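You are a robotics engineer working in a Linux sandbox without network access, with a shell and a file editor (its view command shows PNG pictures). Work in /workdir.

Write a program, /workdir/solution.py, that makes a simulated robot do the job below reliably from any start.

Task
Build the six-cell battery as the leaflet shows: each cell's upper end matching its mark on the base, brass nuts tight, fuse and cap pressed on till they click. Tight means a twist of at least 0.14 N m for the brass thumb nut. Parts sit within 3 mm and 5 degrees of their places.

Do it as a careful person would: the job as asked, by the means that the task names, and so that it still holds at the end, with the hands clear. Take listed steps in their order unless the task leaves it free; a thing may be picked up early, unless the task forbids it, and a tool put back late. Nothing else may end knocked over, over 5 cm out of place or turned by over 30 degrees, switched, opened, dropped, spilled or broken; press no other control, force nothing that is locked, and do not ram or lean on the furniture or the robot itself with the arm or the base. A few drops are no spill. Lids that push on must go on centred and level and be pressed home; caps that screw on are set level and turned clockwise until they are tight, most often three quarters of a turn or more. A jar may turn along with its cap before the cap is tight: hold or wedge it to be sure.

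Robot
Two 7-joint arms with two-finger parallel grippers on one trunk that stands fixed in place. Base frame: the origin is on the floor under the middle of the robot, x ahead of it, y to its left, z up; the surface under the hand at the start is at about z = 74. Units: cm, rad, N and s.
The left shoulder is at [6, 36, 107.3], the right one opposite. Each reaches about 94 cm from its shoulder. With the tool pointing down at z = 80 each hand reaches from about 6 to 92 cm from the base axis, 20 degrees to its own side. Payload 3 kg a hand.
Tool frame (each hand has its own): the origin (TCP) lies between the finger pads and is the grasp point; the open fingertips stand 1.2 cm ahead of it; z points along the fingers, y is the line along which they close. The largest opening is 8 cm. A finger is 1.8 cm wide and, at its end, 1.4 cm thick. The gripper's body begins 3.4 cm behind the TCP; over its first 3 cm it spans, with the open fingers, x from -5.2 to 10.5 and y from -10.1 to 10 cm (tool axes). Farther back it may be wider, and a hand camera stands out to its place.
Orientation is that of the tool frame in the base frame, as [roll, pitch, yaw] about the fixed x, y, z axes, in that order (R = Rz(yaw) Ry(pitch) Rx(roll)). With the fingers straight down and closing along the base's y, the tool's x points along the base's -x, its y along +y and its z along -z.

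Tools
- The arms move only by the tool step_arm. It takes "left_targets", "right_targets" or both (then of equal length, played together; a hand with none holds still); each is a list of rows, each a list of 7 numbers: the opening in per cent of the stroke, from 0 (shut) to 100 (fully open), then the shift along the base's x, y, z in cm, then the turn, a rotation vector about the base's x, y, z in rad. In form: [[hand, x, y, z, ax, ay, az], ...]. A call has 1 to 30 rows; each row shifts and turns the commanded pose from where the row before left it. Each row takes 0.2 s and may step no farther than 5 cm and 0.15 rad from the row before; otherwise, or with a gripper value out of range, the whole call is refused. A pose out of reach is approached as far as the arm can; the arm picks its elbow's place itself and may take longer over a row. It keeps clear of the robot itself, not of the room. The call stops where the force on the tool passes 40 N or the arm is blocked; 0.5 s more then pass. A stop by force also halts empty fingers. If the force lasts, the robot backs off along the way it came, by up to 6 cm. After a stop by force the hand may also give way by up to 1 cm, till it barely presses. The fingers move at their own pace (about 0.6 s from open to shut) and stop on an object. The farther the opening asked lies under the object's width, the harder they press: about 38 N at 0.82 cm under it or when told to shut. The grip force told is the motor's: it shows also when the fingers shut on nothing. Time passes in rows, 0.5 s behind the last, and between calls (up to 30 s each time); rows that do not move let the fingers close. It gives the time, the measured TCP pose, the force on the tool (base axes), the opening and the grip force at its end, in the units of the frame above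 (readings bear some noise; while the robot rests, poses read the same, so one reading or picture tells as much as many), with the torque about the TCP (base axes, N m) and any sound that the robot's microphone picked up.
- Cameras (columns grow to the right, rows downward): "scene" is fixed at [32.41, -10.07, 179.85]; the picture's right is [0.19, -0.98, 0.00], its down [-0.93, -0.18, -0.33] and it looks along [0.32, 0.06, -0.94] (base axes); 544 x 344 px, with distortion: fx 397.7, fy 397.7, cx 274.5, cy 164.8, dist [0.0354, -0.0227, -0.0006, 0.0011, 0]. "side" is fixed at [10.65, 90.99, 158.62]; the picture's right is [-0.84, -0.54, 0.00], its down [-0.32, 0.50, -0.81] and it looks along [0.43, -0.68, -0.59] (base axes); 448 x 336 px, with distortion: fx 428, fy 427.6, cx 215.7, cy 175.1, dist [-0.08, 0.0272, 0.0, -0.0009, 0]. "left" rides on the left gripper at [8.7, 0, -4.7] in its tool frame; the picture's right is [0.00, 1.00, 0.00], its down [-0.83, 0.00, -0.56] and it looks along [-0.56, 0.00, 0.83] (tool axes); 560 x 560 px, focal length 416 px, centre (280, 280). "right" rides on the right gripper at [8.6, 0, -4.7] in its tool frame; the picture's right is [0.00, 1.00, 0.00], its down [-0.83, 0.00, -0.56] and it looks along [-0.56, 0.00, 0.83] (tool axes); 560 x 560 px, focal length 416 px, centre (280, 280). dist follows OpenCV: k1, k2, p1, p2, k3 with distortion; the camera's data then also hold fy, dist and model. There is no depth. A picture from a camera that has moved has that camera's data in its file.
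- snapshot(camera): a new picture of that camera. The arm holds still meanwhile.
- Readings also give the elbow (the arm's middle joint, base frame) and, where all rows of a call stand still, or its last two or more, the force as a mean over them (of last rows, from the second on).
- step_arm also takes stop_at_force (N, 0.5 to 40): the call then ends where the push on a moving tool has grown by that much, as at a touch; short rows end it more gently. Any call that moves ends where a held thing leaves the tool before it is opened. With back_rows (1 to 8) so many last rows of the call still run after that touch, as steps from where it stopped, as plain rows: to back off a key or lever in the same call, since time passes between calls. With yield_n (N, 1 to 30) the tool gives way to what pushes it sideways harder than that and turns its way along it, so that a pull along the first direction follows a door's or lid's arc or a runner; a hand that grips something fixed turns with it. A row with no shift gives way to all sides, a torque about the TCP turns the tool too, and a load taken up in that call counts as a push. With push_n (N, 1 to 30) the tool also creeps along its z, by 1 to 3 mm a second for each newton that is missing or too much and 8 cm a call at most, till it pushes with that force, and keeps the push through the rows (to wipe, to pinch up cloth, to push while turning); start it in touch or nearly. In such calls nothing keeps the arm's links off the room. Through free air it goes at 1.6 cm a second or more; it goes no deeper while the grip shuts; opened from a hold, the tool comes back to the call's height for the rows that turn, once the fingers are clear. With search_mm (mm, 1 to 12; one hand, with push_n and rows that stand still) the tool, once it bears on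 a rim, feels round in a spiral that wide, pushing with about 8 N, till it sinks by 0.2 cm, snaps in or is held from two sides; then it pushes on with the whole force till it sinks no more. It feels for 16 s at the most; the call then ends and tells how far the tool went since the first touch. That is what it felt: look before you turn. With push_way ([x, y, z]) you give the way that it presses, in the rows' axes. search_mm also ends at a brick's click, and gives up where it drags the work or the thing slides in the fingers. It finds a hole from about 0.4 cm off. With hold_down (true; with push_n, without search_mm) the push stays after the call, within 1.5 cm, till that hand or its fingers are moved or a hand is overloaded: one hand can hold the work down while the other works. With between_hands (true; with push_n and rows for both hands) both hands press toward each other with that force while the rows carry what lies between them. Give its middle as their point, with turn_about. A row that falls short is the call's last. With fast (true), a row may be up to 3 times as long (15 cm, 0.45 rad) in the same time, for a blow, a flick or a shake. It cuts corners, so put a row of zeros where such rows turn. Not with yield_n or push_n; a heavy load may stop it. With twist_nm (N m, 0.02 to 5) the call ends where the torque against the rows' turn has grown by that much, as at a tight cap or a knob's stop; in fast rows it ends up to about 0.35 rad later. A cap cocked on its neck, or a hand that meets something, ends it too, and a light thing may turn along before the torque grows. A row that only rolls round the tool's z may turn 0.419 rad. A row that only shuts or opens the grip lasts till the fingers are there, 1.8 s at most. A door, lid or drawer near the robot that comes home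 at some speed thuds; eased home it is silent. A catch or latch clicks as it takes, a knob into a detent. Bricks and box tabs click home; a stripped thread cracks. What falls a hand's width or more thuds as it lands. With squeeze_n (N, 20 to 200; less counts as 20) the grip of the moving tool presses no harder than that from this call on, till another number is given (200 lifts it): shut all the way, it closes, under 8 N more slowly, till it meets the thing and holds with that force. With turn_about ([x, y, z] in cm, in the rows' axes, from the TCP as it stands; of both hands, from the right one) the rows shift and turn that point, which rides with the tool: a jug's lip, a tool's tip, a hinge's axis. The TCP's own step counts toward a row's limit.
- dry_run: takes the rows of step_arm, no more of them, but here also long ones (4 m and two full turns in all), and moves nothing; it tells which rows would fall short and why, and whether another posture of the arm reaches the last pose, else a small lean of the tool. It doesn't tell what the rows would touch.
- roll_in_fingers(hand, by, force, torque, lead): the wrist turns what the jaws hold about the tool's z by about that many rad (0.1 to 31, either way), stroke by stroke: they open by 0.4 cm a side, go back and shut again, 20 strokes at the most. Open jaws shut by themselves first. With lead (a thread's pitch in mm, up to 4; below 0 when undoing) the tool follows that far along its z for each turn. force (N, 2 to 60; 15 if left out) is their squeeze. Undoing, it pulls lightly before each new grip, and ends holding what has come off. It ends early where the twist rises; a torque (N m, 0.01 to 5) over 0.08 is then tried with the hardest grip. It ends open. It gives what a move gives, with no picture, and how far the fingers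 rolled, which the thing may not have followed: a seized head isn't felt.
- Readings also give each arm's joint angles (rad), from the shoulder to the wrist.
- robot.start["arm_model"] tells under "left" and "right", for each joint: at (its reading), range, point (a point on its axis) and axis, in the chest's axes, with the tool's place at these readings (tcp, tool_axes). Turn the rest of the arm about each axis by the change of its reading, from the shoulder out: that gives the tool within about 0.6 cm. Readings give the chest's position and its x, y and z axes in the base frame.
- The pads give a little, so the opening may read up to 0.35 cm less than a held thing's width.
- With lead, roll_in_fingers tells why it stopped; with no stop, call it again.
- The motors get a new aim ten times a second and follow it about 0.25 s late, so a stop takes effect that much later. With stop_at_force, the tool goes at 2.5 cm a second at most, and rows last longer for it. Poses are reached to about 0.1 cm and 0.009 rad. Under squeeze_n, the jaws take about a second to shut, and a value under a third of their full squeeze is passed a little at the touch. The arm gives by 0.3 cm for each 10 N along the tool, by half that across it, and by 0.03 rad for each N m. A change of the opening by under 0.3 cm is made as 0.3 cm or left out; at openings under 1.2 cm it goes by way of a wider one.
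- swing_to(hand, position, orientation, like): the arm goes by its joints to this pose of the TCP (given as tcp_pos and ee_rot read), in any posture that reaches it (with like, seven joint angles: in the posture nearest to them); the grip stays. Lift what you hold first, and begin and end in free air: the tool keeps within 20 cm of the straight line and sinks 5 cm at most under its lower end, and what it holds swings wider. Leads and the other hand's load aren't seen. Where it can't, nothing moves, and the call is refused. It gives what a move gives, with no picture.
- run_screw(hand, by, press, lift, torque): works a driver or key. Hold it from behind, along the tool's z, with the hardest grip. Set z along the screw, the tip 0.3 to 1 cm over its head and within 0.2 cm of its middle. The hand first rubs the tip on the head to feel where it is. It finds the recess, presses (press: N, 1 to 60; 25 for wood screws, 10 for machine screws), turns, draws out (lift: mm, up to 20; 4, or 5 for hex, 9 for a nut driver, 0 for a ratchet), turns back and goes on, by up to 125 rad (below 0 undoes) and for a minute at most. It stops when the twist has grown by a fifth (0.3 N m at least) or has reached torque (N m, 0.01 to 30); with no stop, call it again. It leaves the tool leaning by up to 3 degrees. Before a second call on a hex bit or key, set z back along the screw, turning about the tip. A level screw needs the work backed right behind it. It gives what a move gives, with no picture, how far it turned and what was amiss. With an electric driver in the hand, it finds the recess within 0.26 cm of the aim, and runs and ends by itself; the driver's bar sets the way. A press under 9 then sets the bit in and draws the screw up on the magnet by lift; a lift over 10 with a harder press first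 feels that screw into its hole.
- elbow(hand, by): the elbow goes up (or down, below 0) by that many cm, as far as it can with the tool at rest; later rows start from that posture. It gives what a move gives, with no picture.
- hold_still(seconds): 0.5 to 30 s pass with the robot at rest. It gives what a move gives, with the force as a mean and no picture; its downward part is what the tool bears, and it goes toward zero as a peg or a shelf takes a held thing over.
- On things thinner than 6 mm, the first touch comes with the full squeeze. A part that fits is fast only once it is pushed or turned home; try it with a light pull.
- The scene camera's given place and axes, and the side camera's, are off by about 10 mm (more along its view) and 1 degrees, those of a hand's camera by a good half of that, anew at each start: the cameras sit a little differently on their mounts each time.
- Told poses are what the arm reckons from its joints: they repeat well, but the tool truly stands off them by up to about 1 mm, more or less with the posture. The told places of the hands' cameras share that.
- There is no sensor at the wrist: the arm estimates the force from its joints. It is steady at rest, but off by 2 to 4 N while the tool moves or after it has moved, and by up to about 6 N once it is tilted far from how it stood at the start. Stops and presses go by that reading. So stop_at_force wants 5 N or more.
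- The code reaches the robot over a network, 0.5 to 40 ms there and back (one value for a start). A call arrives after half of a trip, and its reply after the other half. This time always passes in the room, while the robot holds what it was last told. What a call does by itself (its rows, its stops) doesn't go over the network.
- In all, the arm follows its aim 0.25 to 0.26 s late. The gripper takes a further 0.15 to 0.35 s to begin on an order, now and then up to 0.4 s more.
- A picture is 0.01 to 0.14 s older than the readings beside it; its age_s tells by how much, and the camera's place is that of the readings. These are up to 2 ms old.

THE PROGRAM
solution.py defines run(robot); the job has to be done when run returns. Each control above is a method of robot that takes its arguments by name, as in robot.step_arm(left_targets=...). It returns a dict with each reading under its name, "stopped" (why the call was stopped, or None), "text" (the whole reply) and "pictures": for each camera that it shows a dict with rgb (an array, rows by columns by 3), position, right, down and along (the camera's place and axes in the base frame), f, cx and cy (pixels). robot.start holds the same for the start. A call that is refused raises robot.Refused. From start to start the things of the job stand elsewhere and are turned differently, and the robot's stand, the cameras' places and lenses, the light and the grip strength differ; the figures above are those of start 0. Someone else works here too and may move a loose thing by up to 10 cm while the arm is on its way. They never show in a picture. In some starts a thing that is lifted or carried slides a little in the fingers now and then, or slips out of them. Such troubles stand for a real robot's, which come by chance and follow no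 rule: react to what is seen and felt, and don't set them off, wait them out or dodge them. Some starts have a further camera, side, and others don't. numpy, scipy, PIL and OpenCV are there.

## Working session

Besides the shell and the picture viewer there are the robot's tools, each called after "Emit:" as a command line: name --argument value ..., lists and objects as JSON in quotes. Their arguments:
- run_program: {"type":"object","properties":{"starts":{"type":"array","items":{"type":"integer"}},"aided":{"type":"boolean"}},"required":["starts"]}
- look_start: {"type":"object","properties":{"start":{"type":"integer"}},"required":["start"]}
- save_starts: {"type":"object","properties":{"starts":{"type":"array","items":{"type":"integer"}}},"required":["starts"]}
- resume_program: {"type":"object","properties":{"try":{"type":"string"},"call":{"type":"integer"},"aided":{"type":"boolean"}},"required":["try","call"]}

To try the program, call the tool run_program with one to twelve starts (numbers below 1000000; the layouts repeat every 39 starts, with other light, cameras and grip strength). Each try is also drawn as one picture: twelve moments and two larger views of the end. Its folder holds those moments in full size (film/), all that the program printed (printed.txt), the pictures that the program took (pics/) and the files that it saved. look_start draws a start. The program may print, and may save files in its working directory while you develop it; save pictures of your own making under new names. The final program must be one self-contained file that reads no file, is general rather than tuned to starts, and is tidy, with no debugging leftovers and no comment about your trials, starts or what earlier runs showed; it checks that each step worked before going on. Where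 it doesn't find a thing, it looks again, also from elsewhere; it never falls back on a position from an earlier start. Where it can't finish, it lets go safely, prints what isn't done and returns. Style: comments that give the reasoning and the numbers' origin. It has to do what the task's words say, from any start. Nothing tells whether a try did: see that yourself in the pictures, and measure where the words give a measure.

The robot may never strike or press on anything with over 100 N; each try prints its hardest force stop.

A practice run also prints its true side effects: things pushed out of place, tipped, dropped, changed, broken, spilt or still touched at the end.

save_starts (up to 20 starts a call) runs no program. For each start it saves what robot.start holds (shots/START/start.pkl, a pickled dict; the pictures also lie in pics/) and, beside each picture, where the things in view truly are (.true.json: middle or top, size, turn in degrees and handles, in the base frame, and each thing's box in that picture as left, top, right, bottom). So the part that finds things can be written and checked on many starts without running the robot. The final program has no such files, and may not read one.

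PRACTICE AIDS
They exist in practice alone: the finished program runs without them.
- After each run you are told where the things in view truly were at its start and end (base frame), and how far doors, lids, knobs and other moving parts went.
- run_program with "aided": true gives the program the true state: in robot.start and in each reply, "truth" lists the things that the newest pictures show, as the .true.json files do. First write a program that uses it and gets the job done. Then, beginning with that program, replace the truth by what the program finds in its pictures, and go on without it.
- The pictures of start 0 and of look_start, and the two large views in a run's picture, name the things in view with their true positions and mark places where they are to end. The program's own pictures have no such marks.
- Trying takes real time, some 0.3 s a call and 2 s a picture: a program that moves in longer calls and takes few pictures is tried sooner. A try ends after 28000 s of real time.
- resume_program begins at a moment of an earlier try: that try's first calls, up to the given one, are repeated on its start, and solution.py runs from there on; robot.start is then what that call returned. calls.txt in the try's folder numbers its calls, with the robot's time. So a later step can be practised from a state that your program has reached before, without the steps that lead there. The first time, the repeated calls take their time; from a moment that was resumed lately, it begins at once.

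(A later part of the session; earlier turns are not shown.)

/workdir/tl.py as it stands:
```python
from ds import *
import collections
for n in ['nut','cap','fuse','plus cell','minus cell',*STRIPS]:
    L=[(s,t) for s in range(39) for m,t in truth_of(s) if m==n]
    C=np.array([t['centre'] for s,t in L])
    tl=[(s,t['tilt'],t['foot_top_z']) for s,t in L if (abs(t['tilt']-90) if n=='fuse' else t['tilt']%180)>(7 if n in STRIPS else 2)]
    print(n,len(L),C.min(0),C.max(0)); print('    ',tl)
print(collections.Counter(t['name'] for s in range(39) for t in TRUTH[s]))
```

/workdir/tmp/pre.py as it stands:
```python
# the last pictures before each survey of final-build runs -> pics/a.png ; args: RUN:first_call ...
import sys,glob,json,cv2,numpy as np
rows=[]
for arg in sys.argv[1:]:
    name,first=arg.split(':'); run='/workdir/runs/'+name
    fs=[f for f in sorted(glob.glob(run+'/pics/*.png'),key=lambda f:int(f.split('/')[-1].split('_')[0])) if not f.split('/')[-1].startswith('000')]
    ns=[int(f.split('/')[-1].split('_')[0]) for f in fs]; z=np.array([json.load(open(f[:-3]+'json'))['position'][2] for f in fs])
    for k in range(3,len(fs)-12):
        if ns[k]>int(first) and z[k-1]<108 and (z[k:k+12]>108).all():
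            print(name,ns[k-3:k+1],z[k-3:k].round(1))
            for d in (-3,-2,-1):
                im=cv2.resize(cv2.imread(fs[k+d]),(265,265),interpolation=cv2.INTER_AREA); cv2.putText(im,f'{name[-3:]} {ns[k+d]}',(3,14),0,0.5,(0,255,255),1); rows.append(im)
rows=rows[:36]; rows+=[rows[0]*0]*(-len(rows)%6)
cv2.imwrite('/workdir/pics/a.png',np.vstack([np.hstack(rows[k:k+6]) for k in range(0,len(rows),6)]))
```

Emit:
run_program --starts '[302,303,307,309,311,275,276,277,278,279,280,281]'

```text
start 302: the program ran to its end; ended at 1594 s after 1354 calls; force stops 0; side effects: none; picture: runs/059_start302/film.png
truly, at the start (base frame, cm): battery base middle [66.6, 12.4, 79.4], turned 8.0 degrees; link strip middle [57.7, 31.8, 75.7], turned -92.0 degrees; black cell holder middle [40.8, 19.4, 74.6], turned 57.0 degrees; grey cell holder middle [39.2, 38.3, 74.6], turned -52.0 degrees; contact board middle [73.4, 34.1, 76.2], turned -118.0 degrees; battery cover middle [63.7, 31.6, 75.9], turned -92.0 degrees; lithium cell middle [55.9, 1.9, 77.5], turned 127.0 degrees; lithium cell middle [68.1, -12.6, 78.1], turned -98.0 degrees; lithium cell middle [74.2, 0.2, 77.5], turned -123.0 degrees; lithium cell middle [74.0, -8.2, 78.1], turned -98.0 degrees; lithium cell middle [48.7, 5.0, 77.5], turned 81.0 degrees; lithium cell middle [67.4, -17.8, 78.1], turned -98.0 degrees; brass thumb nut middle [42.6, -0.7, 74.6], turned 125.0 degrees; brass thumb nut middle [63.3, 1.5, 74.6], turned -124.0 degrees; purple fuse middle [38.9, -11.5, 74.4], turned 75.0 degrees; red socket cap middle [41.7, 4.8, 74.8], turned -138.0 degrees
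truly, at the end (base frame, cm): battery base middle [58.3, 15.8, 79.4], turned -52.0 degrees; link strip middle [58.3, 15.9, 75.3], turned -52.0 degrees; black cell holder middle [58.3, 15.9, 76.2], turned 128.0 degrees; grey cell holder middle [58.3, 15.9, 82.2], turned -52.0 degrees; contact board middle [58.3, 15.9, 83.8], turned -52.0 degrees; battery cover middle [58.2, 15.9, 83.5], turned -52.0 degrees; lithium cell middle [54.6, 20.6, 79.1], turned 150.0 degrees; lithium cell middle [59.0, 15.0, 79.1], turned -30.0 degrees; lithium cell middle [60.5, 13.1, 79.1], turned -66.0 degrees; lithium cell middle [56.1, 18.7, 79.1], turned -40.0 degrees; lithium cell middle [57.6, 16.8, 79.1], turned 119.0 degrees; lithium cell middle [62.0, 11.2, 79.1], turned -39.0 degrees; brass thumb nut middle [53.2, 22.3, 84.6], turned 140.0 degrees; brass thumb nut middle [63.3, 9.4, 84.6], turned -82.0 degrees; purple fuse middle [60.3, 13.3, 84.9], turned 128.0 degrees; red socket cap middle [55.8, 19.0, 84.9], turned 128.0 degrees
Looking again, as the black holder slipped out of the fingers.
Looking again, as the minus cell slipped out of the fingers.
Looking again, as the battery is no longer where it was.
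Looking again, as the cap is no longer where it was.
The battery is built.

start 303: the program ran to its end; ended at 1912 s after 1562 calls; force stops 1, the hardest at 40 N; side effects: none; picture: runs/059_start303/film.png
truly, at the start (base frame, cm): battery base middle [46.6, 9.7, 79.4], turned 55.0 degrees; link strip middle [75.1, 10.1, 74.3], turned 53.0 degrees; black cell holder middle [75.2, 32.2, 76.0], turned -90.0 degrees; grey cell holder middle [51.8, 37.4, 75.0], turned 125.0 degrees; contact board middle [81.2, 32.2, 76.4], turned -90.0 degrees; battery cover middle [69.2, 32.2, 75.9], turned -90.0 degrees; lithium cell middle [82.4, -11.4, 77.5], turned 162.0 degrees; lithium cell middle [72.9, -10.5, 78.1], turned -90.0 degrees; lithium cell middle [74.1, -26.1, 77.5], turned -73.0 degrees; lithium cell middle [78.1, -5.3, 78.1], turned -90.0 degrees; lithium cell middle [63.8, 12.6, 77.5], turned -139.0 degrees; lithium cell middle [72.9, -15.7, 78.1], turned -90.0 degrees; brass thumb nut middle [48.3, -11.6, 74.6], turned 108.0 degrees; brass thumb nut middle [84.5, 3.0, 74.6], turned -151.0 degrees; purple fuse middle [50.6, -3.8, 74.4], turned 38.0 degrees; red socket cap middle [58.3, -4.1, 75.4], turned 0.0 degrees
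truly, at the end (base frame, cm): battery base middle [47.7, 8.1, 79.4], turned 19.0 degrees; link strip middle [47.7, 8.2, 75.3], turned 19.0 degrees; black cell holder middle [47.6, 8.1, 76.2], turned -161.0 degrees; grey cell holder middle [47.6, 8.1, 82.2], turned 19.0 degrees; contact board middle [47.6, 8.1, 83.8], turned 19.0 degrees; battery cover middle [47.6, 8.1, 83.5], turned 19.0 degrees; lithium cell middle [51.0, 9.3, 79.1], turned -155.0 degrees; lithium cell middle [48.8, 8.6, 79.1], turned 49.0 degrees; lithium cell middle [42.0, 6.2, 79.1], turned -114.0 degrees; lithium cell middle [53.2, 10.1, 79.1], turned -176.0 degrees; lithium cell middle [46.4, 7.8, 79.1], turned 120.0 degrees; lithium cell middle [44.2, 7.0, 79.1], turned 50.0 degrees; brass thumb nut middle [55.4, 10.8, 84.6], turned 127.0 degrees; brass thumb nut middle [39.9, 5.5, 84.6], turned 155.0 degrees; purple fuse middle [50.7, 9.2, 84.9], turned 19.0 degrees; red socket cap middle [43.9, 6.8, 84.9], turned 20.0 degrees
Looking again, as the plus cell slipped out of the fingers.
Looking again, as the fingers met something beside the plus cell.
Looking again, as the fingers met something beside the plus cell.
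Looking again, as the fingers met something beside the plus cell.
Looking again, as the cover slipped out of the fingers.
Looking again, as the battery is no longer where it was.
The battery is built.

start 307: the program ran to its end; ended at 1281 s after 1040 calls; force stops 0; side effects: none; picture: runs/059_start307/film.png
truly, at the start (base frame, cm): battery base middle [64.3, 15.4, 79.4], turned 0.0 degrees; link strip middle [58.2, 37.2, 75.7], turned -90.0 degrees; black cell holder middle [70.2, 37.2, 76.0], turned -90.0 degrees; grey cell holder middle [46.4, 21.0, 74.6], turned 94.0 degrees; contact board middle [76.2, 37.2, 76.4], turned -90.0 degrees; battery cover middle [64.2, 37.2, 75.9], turned -90.0 degrees; lithium cell middle [55.8, 22.4, 77.5], turned 76.0 degrees; lithium cell middle [69.2, -2.6, 78.1], turned -93.0 degrees; lithium cell middle [59.5, 7.6, 77.5], turned -121.0 degrees; lithium cell middle [74.7, 2.3, 78.1], turned -93.0 degrees; lithium cell middle [69.1, -14.7, 77.5], turned -165.0 degrees; lithium cell middle [68.9, -7.8, 78.1], turned -93.0 degrees; brass thumb nut middle [77.2, -16.3, 74.6], turned -100.0 degrees; brass thumb nut middle [35.8, 10.4, 74.6], turned -2.0 degrees; purple fuse middle [64.6, 22.3, 74.4], turned 126.0 degrees; red socket cap middle [52.7, -5.7, 75.4], turned 41.0 degrees
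truly, at the end (base frame, cm): battery base middle [39.8, 0.6, 79.4], turned 47.0 degrees; link strip middle [39.8, 0.5, 75.3], turned -132.0 degrees; black cell holder middle [39.8, 0.5, 76.2], turned -132.0 degrees; grey cell holder middle [39.8, 0.5, 82.2], turned 48.0 degrees; contact board middle [39.8, 0.6, 83.8], turned 48.0 degrees; battery cover middle [39.8, 0.6, 83.5], turned 48.0 degrees; lithium cell middle [38.9, -0.3, 79.1], turned 4.0 degrees; lithium cell middle [37.3, -2.1, 79.1], turned -150.0 degrees; lithium cell middle [35.7, -3.9, 79.1], turned -179.0 degrees; lithium cell middle [40.6, 1.4, 79.1], turned -151.0 degrees; lithium cell middle [42.2, 3.2, 79.1], turned 3.0 degrees; lithium cell middle [43.8, 4.9, 79.1], turned -151.0 degrees; brass thumb nut middle [34.3, -5.5, 84.6], turned -50.0 degrees; brass thumb nut middle [45.3, 6.6, 84.6], turned 28.0 degrees; purple fuse middle [41.9, 2.9, 84.9], turned -132.0 degrees; red socket cap middle [37.1, -2.4, 84.9], turned 48.0 degrees
The battery is built.

start 309: the program ran to its end; ended at 1371 s after 1187 calls; force stops 0; side effects: none; picture: runs/059_start309/film.png
truly, at the start (base frame, cm): battery base middle [62.4, -1.3, 79.4], turned -95.0 degrees; link strip middle [57.1, 22.3, 75.7], turned -90.0 degrees; black cell holder middle [69.1, 22.4, 76.0], turned -90.0 degrees; grey cell holder middle [39.3, -0.4, 74.6], turned 153.0 degrees; contact board middle [75.1, 22.4, 76.4], turned -90.0 degrees; battery cover middle [63.1, 22.4, 75.9], turned -90.0 degrees; lithium cell middle [46.2, -10.5, 77.5], turned 89.0 degrees; lithium cell middle [68.6, -20.6, 78.1], turned -93.0 degrees; lithium cell middle [79.9, -24.5, 77.5], turned -46.0 degrees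; lithium cell middle [74.1, -15.7, 78.1], turned -93.0 degrees; lithium cell middle [73.9, -2.3, 77.5], turned -17.0 degrees; lithium cell middle [68.4, -25.8, 78.1], turned -93.0 degrees; brass thumb nut middle [53.7, -4.9, 74.6], turned 130.0 degrees; brass thumb nut middle [51.0, 0.9, 74.6], turned -24.0 degrees; purple fuse middle [78.8, -5.7, 74.4], turned 29.0 degrees; red socket cap middle [71.4, -7.3, 74.8], turned 94.0 degrees
truly, at the end (base frame, cm): battery base middle [63.3, -1.0, 79.4], turned -124.0 degrees; link strip middle [63.4, -1.0, 75.3], turned -124.0 degrees; black cell holder middle [63.3, -0.9, 76.2], turned -124.0 degrees; grey cell holder middle [63.4, -1.0, 82.2], turned 56.0 degrees; contact board middle [63.3, -1.0, 83.8], turned -124.0 degrees; battery cover middle [63.3, -1.0, 83.5], turned -124.0 degrees; lithium cell middle [64.0, 0.1, 79.1], turned 69.0 degrees; lithium cell middle [62.7, -1.9, 79.1], turned -96.0 degrees; lithium cell middle [61.3, -3.9, 79.1], turned -48.0 degrees; lithium cell middle [65.4, 2.1, 79.1], turned -96.0 degrees; lithium cell middle [66.7, 4.1, 79.1], turned -36.0 degrees; lithium cell middle [60.0, -5.9, 79.1], turned -96.0 degrees; brass thumb nut middle [67.9, 5.8, 84.6], turned 178.0 degrees; brass thumb nut middle [58.7, -7.8, 84.6], turned 3.0 degrees; purple fuse middle [61.6, -3.6, 85.0], turned 56.0 degrees; red socket cap middle [65.6, 2.4, 84.9], turned -124.0 degrees
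Looking again, as the nut slipped out of the fingers.
Looking again, as the battery is no longer where it was.
Looking again, as the fingers did not get hold of the fuse.
The battery is built.

start 311: the program ran to its end; ended at 1596 s after 1317 calls; force stops 1, the hardest at 40 N; side effects: none; picture: runs/059_start311/film.png
truly, at the start (base frame, cm): battery base middle [59.5, -3.9, 79.4], turned 173.0 degrees; link strip middle [58.2, 22.2, 75.7], turned -90.0 degrees; black cell holder middle [50.9, 15.8, 75.7], turned -107.0 degrees; grey cell holder middle [76.4, 2.3, 74.6], turned -83.0 degrees; contact board middle [72.5, 28.6, 76.4], turned 73.0 degrees; battery cover middle [64.2, 22.2, 75.9], turned -90.0 degrees; lithium cell middle [57.3, 2.8, 77.5], turned 63.0 degrees; lithium cell middle [68.2, -16.8, 78.1], turned -94.0 degrees; lithium cell middle [43.2, -13.8, 77.5], turned -156.0 degrees; lithium cell middle [73.7, -11.9, 78.1], turned -94.0 degrees; lithium cell middle [69.4, -28.3, 77.5], turned -51.0 degrees; lithium cell middle [67.9, -22.0, 78.1], turned -94.0 degrees; brass thumb nut middle [45.0, 8.8, 74.6], turned -155.0 degrees; brass thumb nut middle [50.3, -31.3, 74.6], turned -62.0 degrees; purple fuse middle [66.2, 6.0, 74.4], turned -46.0 degrees; red socket cap middle [45.9, -8.3, 74.8], turned 134.0 degrees
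truly, at the end (base frame, cm): battery base middle [53.4, -4.2, 79.4], turned 124.0 degrees; link strip middle [53.4, -4.1, 75.3], turned -56.0 degrees; black cell holder middle [53.4, -4.2, 76.2], turned -56.0 degrees; grey cell holder middle [53.4, -4.2, 82.2], turned -56.0 degrees; contact board middle [53.4, -4.2, 83.8], turned 124.0 degrees; battery cover middle [53.4, -4.2, 83.5], turned 124.0 degrees; lithium cell middle [54.1, -5.2, 79.1], turned 113.0 degrees; lithium cell middle [52.8, -3.2, 79.1], turned 135.0 degrees; lithium cell middle [56.9, -9.1, 79.1], turned -108.0 degrees; lithium cell middle [50.1, 0.8, 79.1], turned 151.0 degrees; lithium cell middle [51.5, -1.2, 79.1], turned -152.0 degrees; lithium cell middle [55.5, -7.2, 79.1], turned 152.0 degrees; brass thumb nut middle [58.0, -11.0, 84.6], turned 165.0 degrees; brass thumb nut middle [48.8, 2.6, 84.6], turned 68.0 degrees; purple fuse middle [51.7, -1.6, 84.9], turned 124.0 degrees; red socket cap middle [55.7, -7.5, 84.9], turned 124.0 degrees
Looking again, as the nut is not where it was.
Looking again, as the cap is no longer where it was.
The battery is built.

start 275: the program ran to its end; ended at 1351 s after 1138 calls; force stops 0; side effects: none; picture: runs/059_start275/film.png
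truly, at the start (base frame, cm): battery base middle [63.0, 10.0, 79.4], turned -90.0 degrees; link strip middle [58.2, 32.2, 75.7], turned -90.0 degrees; black cell holder middle [70.2, 32.2, 76.0], turned -90.0 degrees; grey cell holder middle [50.9, 23.4, 75.6], turned 109.0 degrees; contact board middle [75.7, 30.9, 76.4], turned 88.0 degrees; battery cover middle [64.2, 32.2, 75.9], turned -90.0 degrees; lithium cell middle [75.9, 19.0, 77.5], turned -5.0 degrees; lithium cell middle [69.0, -12.4, 78.1], turned -91.0 degrees; lithium cell middle [70.5, -24.3, 77.5], turned -17.0 degrees; lithium cell middle [74.2, -7.3, 78.1], turned -91.0 degrees; lithium cell middle [69.5, -0.8, 77.5], turned -137.0 degrees; lithium cell middle [68.9, -17.6, 78.1], turned -91.0 degrees; brass thumb nut middle [55.9, -15.7, 74.6], turned -83.0 degrees; brass thumb nut middle [61.7, -18.1, 74.6], turned -92.0 degrees; purple fuse middle [70.5, 10.1, 74.4], turned -103.0 degrees; red socket cap middle [48.8, 1.7, 75.4], turned 166.0 degrees
truly, at the end (base frame, cm): battery base middle [63.5, 10.1, 79.4], turned -92.0 degrees; link strip middle [63.5, 10.1, 75.3], turned 88.0 degrees; black cell holder middle [63.5, 10.2, 76.2], turned -92.0 degrees; grey cell holder middle [63.5, 10.2, 82.2], turned 88.0 degrees; contact board middle [63.5, 10.2, 83.8], turned -92.0 degrees; battery cover middle [63.5, 10.2, 83.5], turned -92.0 degrees; lithium cell middle [63.4, 6.6, 79.1], turned -53.0 degrees; lithium cell middle [63.5, 9.0, 79.1], turned -63.0 degrees; lithium cell middle [63.5, 11.4, 79.1], turned 11.0 degrees; lithium cell middle [63.2, 4.2, 79.1], turned -78.0 degrees; lithium cell middle [63.7, 16.1, 79.1], turned -154.0 degrees; lithium cell middle [63.6, 13.8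, 79.1], turned -62.0 degrees; brass thumb nut middle [63.1, 1.9, 84.6], turned 63.0 degrees; brass thumb nut middle [63.8, 18.3, 84.6], turned -104.0 degrees; purple fuse middle [63.4, 7.0, 84.9], turned 88.0 degrees; red socket cap middle [63.7, 14.2, 84.9], turned -92.0 degrees
Looking again, as the fingers did not get hold of the nut.
Looking again, as the nut is not where it seemed to be.
The battery is built.

start 276: the program ran to its end; ended at 1364 s after 1127 calls; force stops 0; side effects: none; picture: runs/059_start276/film.png
truly, at the start (base frame, cm): battery base middle [63.0, 15.0, 79.4], turned -90.0 degrees; link strip middle [58.2, 37.2, 75.7], turned -90.0 degrees; black cell holder middle [70.1, 26.1, 75.6], turned -88.0 degrees; grey cell holder middle [52.9, 31.9, 75.9], turned 88.0 degrees; contact board middle [76.2, 37.2, 76.4], turned -90.0 degrees; battery cover middle [64.1, 42.8, 75.8], turned -83.0 degrees; lithium cell middle [71.4, 6.8, 77.5], turned -46.0 degrees; lithium cell middle [70.0, -9.1, 78.1], turned -90.0 degrees; lithium cell middle [69.9, 13.6, 77.5], turned -170.0 degrees; lithium cell middle [75.2, -3.9, 78.1], turned -90.0 degrees; lithium cell middle [50.6, 12.7, 77.5], turned 17.0 degrees; lithium cell middle [69.9, -14.3, 78.1], turned -90.0 degrees; brass thumb nut middle [76.1, 9.2, 74.6], turned -26.0 degrees; brass thumb nut middle [41.7, 7.5, 74.6], turned -29.0 degrees; purple fuse middle [56.2, 11.8, 74.4], turned 11.0 degrees; red socket cap middle [58.6, -15.9, 74.8], turned -127.0 degrees
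truly, at the end (base frame, cm): battery base middle [39.8, 25.0, 79.4], turned -105.0 degrees; link strip middle [39.8, 25.0, 75.3], turned 74.0 degrees; black cell holder middle [39.8, 25.0, 76.2], turned -106.0 degrees; grey cell holder middle [39.8, 25.0, 82.2], turned 74.0 degrees; contact board middle [39.8, 25.0, 83.8], turned -106.0 degrees; battery cover middle [39.8, 25.0, 83.5], turned -106.0 degrees; lithium cell middle [40.2, 26.2, 79.1], turned -48.0 degrees; lithium cell middle [38.3, 19.2, 79.1], turned -92.0 degrees; lithium cell middle [38.9, 21.5, 79.1], turned 144.0 degrees; lithium cell middle [39.6, 23.8, 79.1], turned -92.0 degrees; lithium cell middle [41.5, 30.8, 79.1], turned -13.0 degrees; lithium cell middle [40.9, 28.5, 79.1], turned -75.0 degrees; brass thumb nut middle [42.0, 32.9, 84.6], turned -35.0 degrees; brass thumb nut middle [37.7, 17.0, 84.6], turned 57.0 degrees; purple fuse middle [39.0, 22.0, 84.9], turned 74.0 degrees; red socket cap middle [40.9, 28.9, 84.9], turned -105.0 degrees
The battery is built.

start 277: the program ran to its end; ended at 1351 s after 1139 calls; force stops 0; side effects: none; picture: runs/059_start277/film.png
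truly, at the start (base frame, cm): battery base middle [67.8, 7.7, 79.4], turned -175.0 degrees; link strip middle [70.4, 42.1, 75.6], turned 92.0 degrees; black cell holder middle [52.9, 35.9, 75.3], turned 56.0 degrees; grey cell holder middle [47.7, 21.8, 74.6], turned -176.0 degrees; contact board middle [79.4, 43.8, 76.4], turned -91.0 degrees; battery cover middle [69.0, 19.8, 74.5], turned 140.0 degrees; lithium cell middle [73.4, 1.6, 77.5], turned 97.0 degrees; lithium cell middle [72.0, -9.6, 78.1], turned -94.0 degrees; lithium cell middle [75.8, -23.3, 77.5], turned 69.0 degrees; lithium cell middle [77.6, -4.8, 78.1], turned -94.0 degrees; lithium cell middle [62.3, -17.3, 77.5], turned -21.0 degrees; lithium cell middle [71.7, -14.8, 78.1], turned -94.0 degrees; brass thumb nut middle [49.3, -6.7, 74.6], turned -166.0 degrees; brass thumb nut middle [55.2, 14.9, 74.6], turned 108.0 degrees; purple fuse middle [83.8, 17.9, 74.4], turned -37.0 degrees; red socket cap middle [42.4, -7.3, 74.8], turned 17.0 degrees
truly, at the end (base frame, cm): battery base middle [54.3, 5.2, 79.4], turned 173.0 degrees; link strip middle [54.3, 5.1, 75.3], turned 173.0 degrees; black cell holder middle [54.2, 5.1, 76.2], turned -7.0 degrees; grey cell holder middle [54.2, 5.1, 82.2], turned 173.0 degrees; contact board middle [54.2, 5.1, 83.8], turned 173.0 degrees; battery cover middle [54.3, 5.1, 83.5], turned 173.0 degrees; lithium cell middle [60.2, 4.4, 79.1], turned 163.0 degrees; lithium cell middle [57.8, 4.7, 79.1], turned -159.0 degrees; lithium cell middle [50.6, 5.6, 79.1], turned 4.0 degrees; lithium cell middle [48.2, 5.8, 79.1], turned -175.0 degrees; lithium cell middle [55.5, 4.9, 79.1], turned -87.0 degrees; lithium cell middle [53.0, 5.3, 79.1], turned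 -160.0 degrees; brass thumb nut middle [62.4, 4.2, 84.6], turned -75.0 degrees; brass thumb nut middle [46.1, 6.2, 84.6], turned 111.0 degrees; purple fuse middle [51.1, 5.5, 84.9], turned 173.0 degrees; red socket cap middle [58.2, 4.6, 84.9], turned -7.0 degrees
Looking again, as the nut is no longer where it was.
The battery is built.

start 278: the program ran to its end; ended at 1405 s after 1163 calls; force stops 0; side effects: none; picture: runs/059_start278/film.png
truly, at the start (base frame, cm): battery base middle [67.9, -7.5, 79.4], turned -176.0 degrees; link strip middle [40.7, 15.8, 74.3], turned -113.0 degrees; black cell holder middle [75.2, 17.2, 76.0], turned -90.0 degrees; grey cell holder middle [64.0, 19.3, 76.0], turned 94.0 degrees; contact board middle [82.8, 19.8, 76.2], turned 93.0 degrees; battery cover middle [69.2, 17.2, 75.9], turned -90.0 degrees; lithium cell middle [81.9, 3.0, 77.5], turned 77.0 degrees; lithium cell middle [72.1, -26.3, 78.1], turned -83.0 degrees; lithium cell middle [51.5, -25.1, 77.5], turned 120.0 degrees; lithium cell middle [76.6, -20.5, 78.1], turned -83.0 degrees; lithium cell middle [65.8, 0.8, 77.5], turned -43.0 degrees; lithium cell middle [72.8, -31.4, 78.1], turned -83.0 degrees; brass thumb nut middle [83.9, -19.7, 74.6], turned 120.0 degrees; brass thumb nut middle [71.5, -15.0, 74.6], turned 170.0 degrees; purple fuse middle [59.6, 3.2, 74.4], turned 11.0 degrees; red socket cap middle [71.3, -38.8, 74.8], turned 128.0 degrees
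truly, at the end (base frame, cm): battery base middle [56.8, -7.1, 79.4], turned -175.0 degrees; link strip middle [56.8, -7.1, 75.3], turned -175.0 degrees; black cell holder middle [56.8, -7.1, 76.2], turned 5.0 degrees; grey cell holder middle [56.8, -7.1, 82.2], turned -175.0 degrees; contact board middle [56.8, -7.1, 83.8], turned -175.0 degrees; battery cover middle [56.8, -7.1, 83.5], turned -175.0 degrees; lithium cell middle [53.3, -7.5, 79.1], turned 110.0 degrees; lithium cell middle [50.9, -7.7, 79.1], turned -138.0 degrees; lithium cell middle [62.8, -6.5, 79.1], turned 65.0 degrees; lithium cell middle [60.4, -6.8, 79.1], turned -138.0 degrees; lithium cell middle [58.0, -7.0, 79.1], turned -113.0 degrees; lithium cell middle [55.7, -7.3, 79.1], turned -123.0 degrees; brass thumb nut middle [65.0, -6.3, 84.6], turned -114.0 degrees; brass thumb nut middle [48.6, -7.8, 84.6], turned -164.0 degrees; purple fuse middle [53.7, -7.4, 84.9], turned 5.0 degrees; red socket cap middle [60.8, -6.7, 84.9], turned -175.0 degrees
Looking again, as the nut is not where it was.
The battery is built.

start 279: the program ran to its end; ended at 1500 s after 1293 calls; force stops 0; side effects: none; picture: runs/059_start279/film.png
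truly, at the start (base frame, cm): battery base middle [72.1, 3.2, 79.4], turned -118.0 degrees; link strip middle [62.3, 27.2, 75.7], turned -91.0 degrees; black cell holder middle [69.2, 24.0, 75.8], turned -89.0 degrees; grey cell holder middle [46.4, 26.0, 74.6], turned -79.0 degrees; contact board middle [80.3, 26.8, 76.4], turned -91.0 degrees; battery cover middle [53.1, 8.3, 74.5], turned -31.0 degrees; lithium cell middle [62.4, -0.8, 77.5], turned 93.0 degrees; lithium cell middle [71.6, -16.8, 78.1], turned -84.0 degrees; lithium cell middle [81.8, -0.9, 77.5], turned 67.0 degrees; lithium cell middle [76.3, -11.2, 78.1], turned -84.0 degrees; lithium cell middle [87.8, -17.1, 77.5], turned -163.0 degrees; lithium cell middle [72.1, -22.0, 78.1], turned -84.0 degrees; brass thumb nut middle [58.1, -22.9, 74.6], turned -147.0 degrees; brass thumb nut middle [85.1, -27.0, 74.6], turned -143.0 degrees; purple fuse middle [46.8, -12.5, 74.8], turned 39.0 degrees; red socket cap middle [92.1, -21.8, 74.8], turned -8.0 degrees
truly, at the end (base frame, cm): battery base middle [65.3, 6.0, 79.4], turned -70.0 degrees; link strip middle [65.3, 6.1, 75.3], turned -70.0 degrees; black cell holder middle [65.4, 6.1, 76.2], turned -70.0 degrees; grey cell holder middle [65.4, 6.1, 82.2], turned -70.0 degrees; contact board middle [65.3, 6.1, 83.8], turned -70.0 degrees; battery cover middle [65.3, 6.1, 83.5], turned -70.0 degrees; lithium cell middle [63.2, 11.7, 79.1], turned 82.0 degrees; lithium cell middle [67.5, 0.5, 79.1], turned -34.0 degrees; lithium cell middle [65.0, 7.2, 79.1], turned 28.0 degrees; lithium cell middle [65.8, 5.0, 79.1], turned -35.0 degrees; lithium cell middle [66.6, 2.7, 79.1], turned -82.0 degrees; lithium cell middle [64.1, 9.4, 79.1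], turned -34.0 degrees; brass thumb nut middle [68.2, -1.7, 84.6], turned -88.0 degrees; brass thumb nut middle [62.5, 13.7, 84.6], turned 30.0 degrees; purple fuse middle [66.5, 3.1, 84.9], turned 110.0 degrees; red socket cap middle [64.0, 9.8, 84.9], turned -70.0 degrees
Looking again, as the nut slipped out of the fingers.
The battery is built.

start 280: the program ran to its end; ended at 1540 s after 1269 calls; force stops 0; side effects: none; picture: runs/059_start280/film.png
truly, at the start (base frame, cm): battery base middle [51.5, 2.1, 79.4], turned 26.0 degrees; link strip middle [48.4, 25.1, 75.7], turned -89.0 degrees; black cell holder middle [60.4, 25.4, 76.0], turned -89.0 degrees; grey cell holder middle [39.4, 31.9, 75.3], turned -89.0 degrees; contact board middle [66.4, 25.6, 76.4], turned -89.0 degrees; battery cover middle [54.4, 25.2, 75.9], turned -89.0 degrees; lithium cell middle [45.9, -13.1, 77.5], turned -146.0 degrees; lithium cell middle [69.1, -17.9, 78.1], turned -97.0 degrees; lithium cell middle [70.8, -2.8, 77.5], turned -50.0 degrees; lithium cell middle [75.0, -13.4, 78.1], turned -97.0 degrees; lithium cell middle [75.5, -7.1, 77.5], turned 56.0 degrees; lithium cell middle [68.5, -23.1, 78.1], turned -97.0 degrees; brass thumb nut middle [65.5, 4.6, 74.6], turned 134.0 degrees; brass thumb nut middle [37.3, -13.3, 74.6], turned 43.0 degrees; purple fuse middle [49.8, -8.1, 74.8], turned -164.0 degrees; red socket cap middle [64.0, 10.6, 74.8], turned -9.0 degrees
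truly, at the end (base frame, cm): battery base middle [53.5, 1.9, 79.4], turned -5.0 degrees; link strip middle [53.5, 1.9, 75.3], turned 174.0 degrees; black cell holder middle [53.4, 2.0, 76.2], turned 174.0 degrees; grey cell holder middle [53.4, 2.0, 82.2], turned 174.0 degrees; contact board middle [53.5, 2.0, 83.8], turned -6.0 degrees; battery cover middle [53.5, 2.0, 83.5], turned -6.0 degrees; lithium cell middle [47.5, 2.5, 79.1], turned 135.0 degrees; lithium cell middle [54.7, 1.9, 79.1], turned 17.0 degrees; lithium cell middle [52.3, 2.1, 79.1], turned -161.0 degrees; lithium cell middle [49.9, 2.3, 79.1], turned 17.0 degrees; lithium cell middle [57.0, 1.7, 79.1], turned 156.0 degrees; lithium cell middle [59.4, 1.4, 79.1], turned 17.0 degrees; brass thumb nut middle [45.3, 2.7, 84.6], turned 32.0 degrees; brass thumb nut middle [61.6, 1.2, 84.6], turned 128.0 degrees; purple fuse middle [56.7, 1.6, 84.9], turned 174.0 degrees; red socket cap middle [49.5, 2.4, 84.9], turned -6.0 degrees
Looking again, as the black holder slipped out of the fingers.
Looking again, as the nut slipped out of the fingers.
Looking again, as the nut is not where it was.
The battery is built.

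start 281: the program ran to its end; ended at 1284 s after 1226 calls; force stops 1, the hardest at 40 N; side effects: none; picture: runs/059_start281/film.png
truly, at the start (base frame, cm): battery base middle [65.4, -0.1, 79.4], turned -96.0 degrees; link strip middle [48.9, 22.1, 75.7], turned -94.0 degrees; black cell holder middle [60.9, 21.4, 76.0], turned -94.0 degrees; grey cell holder middle [41.1, 12.5, 75.7], turned 89.0 degrees; contact board middle [66.8, 21.0, 76.4], turned -94.0 degrees; battery cover middle [54.9, 21.7, 75.9], turned -94.0 degrees; lithium cell middle [44.5, -17.4, 77.5], turned -47.0 degrees; lithium cell middle [66.8, -20.8, 78.1], turned -87.0 degrees; lithium cell middle [47.8, -5.5, 77.5], turned 54.0 degrees; lithium cell middle [71.7, -15.4, 78.1], turned -87.0 degrees; lithium cell middle [46.8, -23.6, 77.5], turned 40.0 degrees; lithium cell middle [67.1, -26.0, 78.1], turned -87.0 degrees; brass thumb nut middle [46.9, 2.7, 74.6], turned -138.0 degrees; brass thumb nut middle [72.6, 8.6, 74.6], turned -38.0 degrees; purple fuse middle [52.0, 5.1, 74.4], turned 125.0 degrees; red socket cap middle [85.0, -28.5, 74.8], turned -9.0 degrees
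truly, at the end (base frame, cm): battery base middle [64.5, 0.8, 79.4], turned -107.0 degrees; link strip middle [64.4, 0.8, 75.3], turned -107.0 degrees; black cell holder middle [64.5, 0.8, 76.2], turned -107.0 degrees; grey cell holder middle [64.5, 0.8, 82.2], turned 73.0 degrees; contact board middle [64.5, 0.8, 83.8], turned -107.0 degrees; battery cover middle [64.5, 0.8, 83.5], turned -107.0 degrees; lithium cell middle [66.4, 6.5, 79.1], turned -51.0 degrees; lithium cell middle [65.6, 4.3, 79.1], turned -74.0 degrees; lithium cell middle [63.4, -2.6, 79.1], turned 51.0 degrees; lithium cell middle [62.8, -4.9, 79.1], turned -89.0 degrees; lithium cell middle [64.9, 2.0, 79.1], turned 54.0 degrees; lithium cell middle [64.2, -0.3, 79.1], turned -74.0 degrees; brass thumb nut middle [66.9, 8.6, 84.6], turned 53.0 degrees; brass thumb nut middle [62.0, -7.1, 84.6], turned 177.0 degrees; purple fuse middle [63.6, -2.2, 84.9], turned 73.0 degrees; red socket cap middle [65.7, 4.6, 84.9], turned 72.0 degrees
Looking again, as the hand did not get to the cap.
The battery is built.
```

```bash
cd /workdir; export PYTHONPATH=$PYTHONPATH:/workdir; python3 tmp/tl.py 059; python3 tmp/side.py 059; python3 tmp/pol.py 059 grey; cp pics/a.png pics/pol59.png; cp pics/b.png pics/end59.png; for s in 303 311 281; do awk '{print $4,$5,$6,$7,$8,$9}' runs/059_start$s/calls.txt | sort | uniq -c; done; ls runs/059_start303
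```

```text
275 pictures 320 surveys 3 insertions 15 takes 16
276 pictures 300 surveys 2 insertions 14 takes 16
277 pictures 319 surveys 3 insertions 15 takes 16
278 pictures 328 surveys 3 insertions 16 takes 17
279 pictures 353 surveys 3 insertions 17 takes 20
280 pictures 368 surveys 4 insertions 17 takes 18
281 pictures 314 surveys 2 insertions 17 takes 18
302 pictures 405 surveys 6 insertions 17 takes 15
303 pictures 474 surveys 8 insertions 14 takes 20
307 pictures 286 surveys 2 insertions 15 takes 15
309 pictures 347 surveys 4 insertions 16 takes 16
311 pictures 375 surveys 5 insertions 15 takes 16
059_start275 yaw  -90 Rl0:222 Fr1:277 Fr2:314 Fr3:345 Rl4:376 Fr5:412
059_start276 yaw  -91 Fr0:316 Fr1:354 Fr2:389 Fr3:431 Rl4:465 Fr5:497
059_start277 yaw -174 Fl0:322 Fr1:367 Fr2:401 Fr3:441 Fr4:469 Fr5:503
059_start278 yaw -174 Fr0:314 Fr1:355 Fr2:388 Fr3:429 Fl4:482 Fr5:518
059_start279 yaw  -59 Rl0:308 Fr1:363 Fr2:426 Fr3:456 Fr4:514 Fr5:545
059_start280 yaw   26 Rr0:296 Fr1:335 Fl2:373 Fr3:413 Fr4:471 Fr5:507
059_start281 yaw  -96 Fr0:253 Fr1:297 Fr2:328 Fr3:375 Fr4:404 Fr5:436
059_start302 yaw  -21 Rl0:391 Fr1:430 Fr2:461 Fr3:500 Fr4:534 Fr5:637
059_start303 yaw   55 Rr0:221 Fr1:263 Fl2:297 Fr3:336 Fl4:811 Fl5:845
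059_start307 yaw   59 Fl0:310 Fl1:350 Fl2:387 Fl3:426 Fr4:463 Fl5:501
059_start309 yaw  -96 Fr0:220 Fr1:259 Fr2:301 Fr3:340 Fr4:368 Fr5:402
059_start311 yaw  145 Fl0:305 Fr1:345 Fl2:383 Fr3:421 Fr4:454 Fr5:492
    113 dry_run     
      9 elbow     
    474 snapshot     
    739 step_arm     
    223 swing_to     
    120 dry_run     
      2 elbow     
    375 snapshot     
    671 step_arm     
    147 swing_to     
    175 dry_run     
      1 elbow     
    314 snapshot     
    673 step_arm     
     61 swing_to     
calls.txt
film
film.png
pics
printed.txt
solution.py
```

View /workdir/pics/pol59.png

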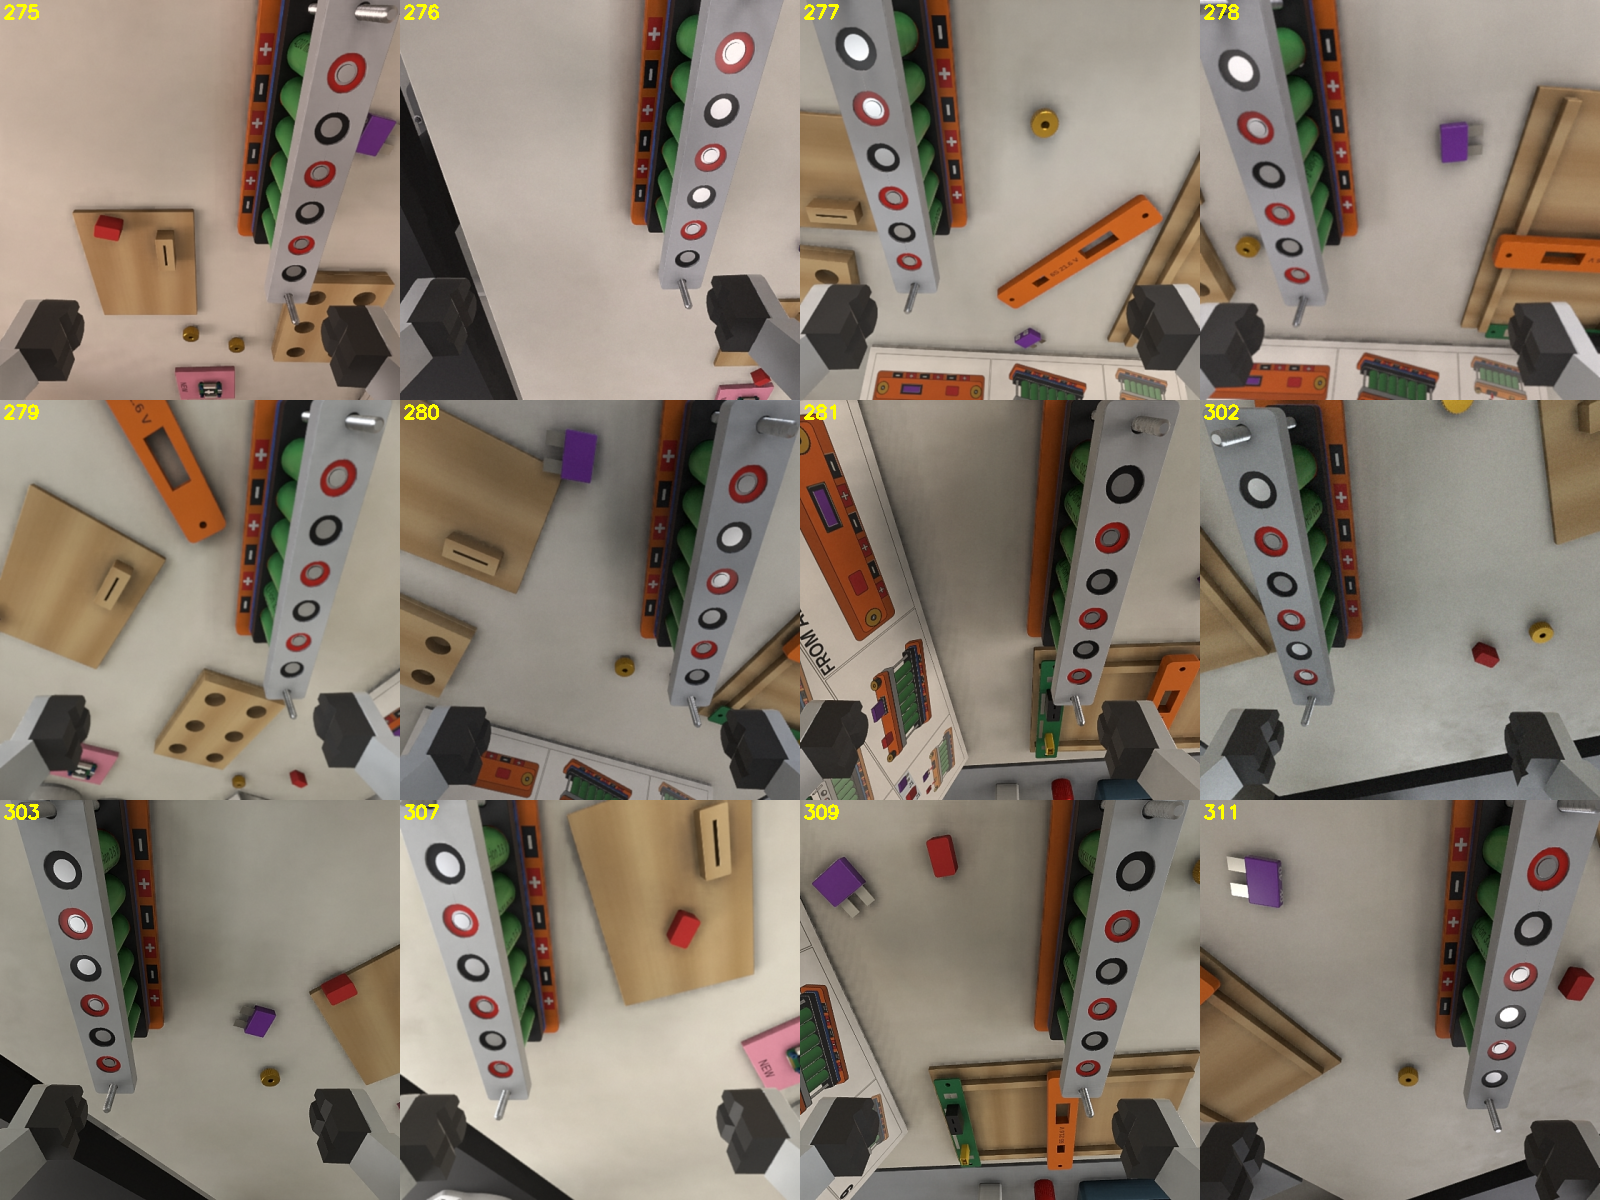

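View /workdir/pics/end59.png

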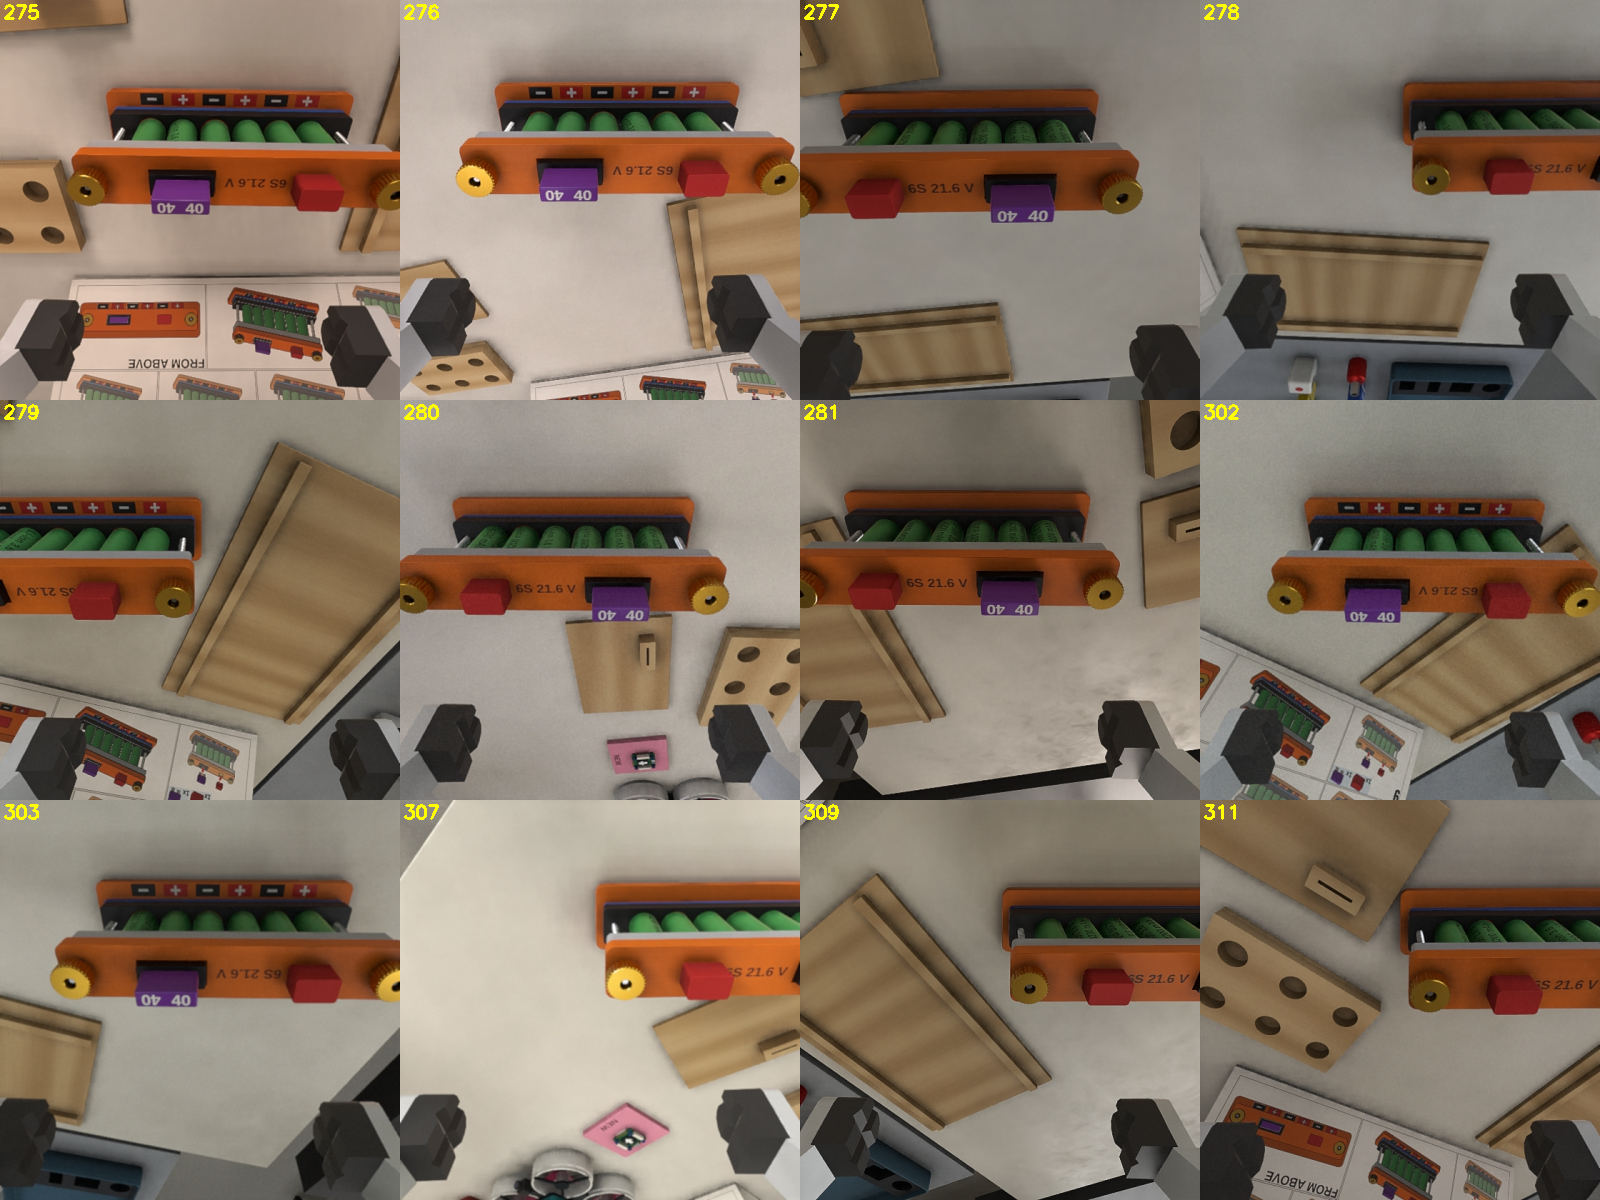

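```bash
cd /workdir && export PYTHONPATH=$PYTHONPATH:/workdir; python3 tmp/pre.py 059_start281:300 059_start303:340 059_start311:600 059_start302:700 059_start309:900
```

```text
059_start281 [1136, 1141, 1143, 1151] [98.7 86.9 86.8]
059_start303 [359, 361, 365, 372] [92.7 92.8 86.7]
059_start303 [454, 456, 460, 470] [86.8 87.  81.1]
059_start303 [526, 528, 532, 541] [85.2 85.1 79.6]
059_start303 [603, 605, 614, 623] [88.2 88.  82.2]
059_start303 [944, 948, 952, 959] [90.6 84.6 85.1]
059_start303 [1454, 1457, 1459, 1464] [80.  98.7 98.8]
059_start311 [949, 957, 964, 969] [90.3 90.3 90.1]
059_start311 [1271, 1273, 1277, 1281] [89.7 89.8 83.6]
059_start302 [1120, 1123, 1125, 1129] [90.2 98.1 98.2]
059_start302 [1276, 1278, 1282, 1286] [89.6 89.8 83.5]
059_start309 [943, 946, 948, 952] [90.2 98.3 98.4]
059_start309 [1057, 1059, 1063, 1072] [88.1 87.8 82.1]
```

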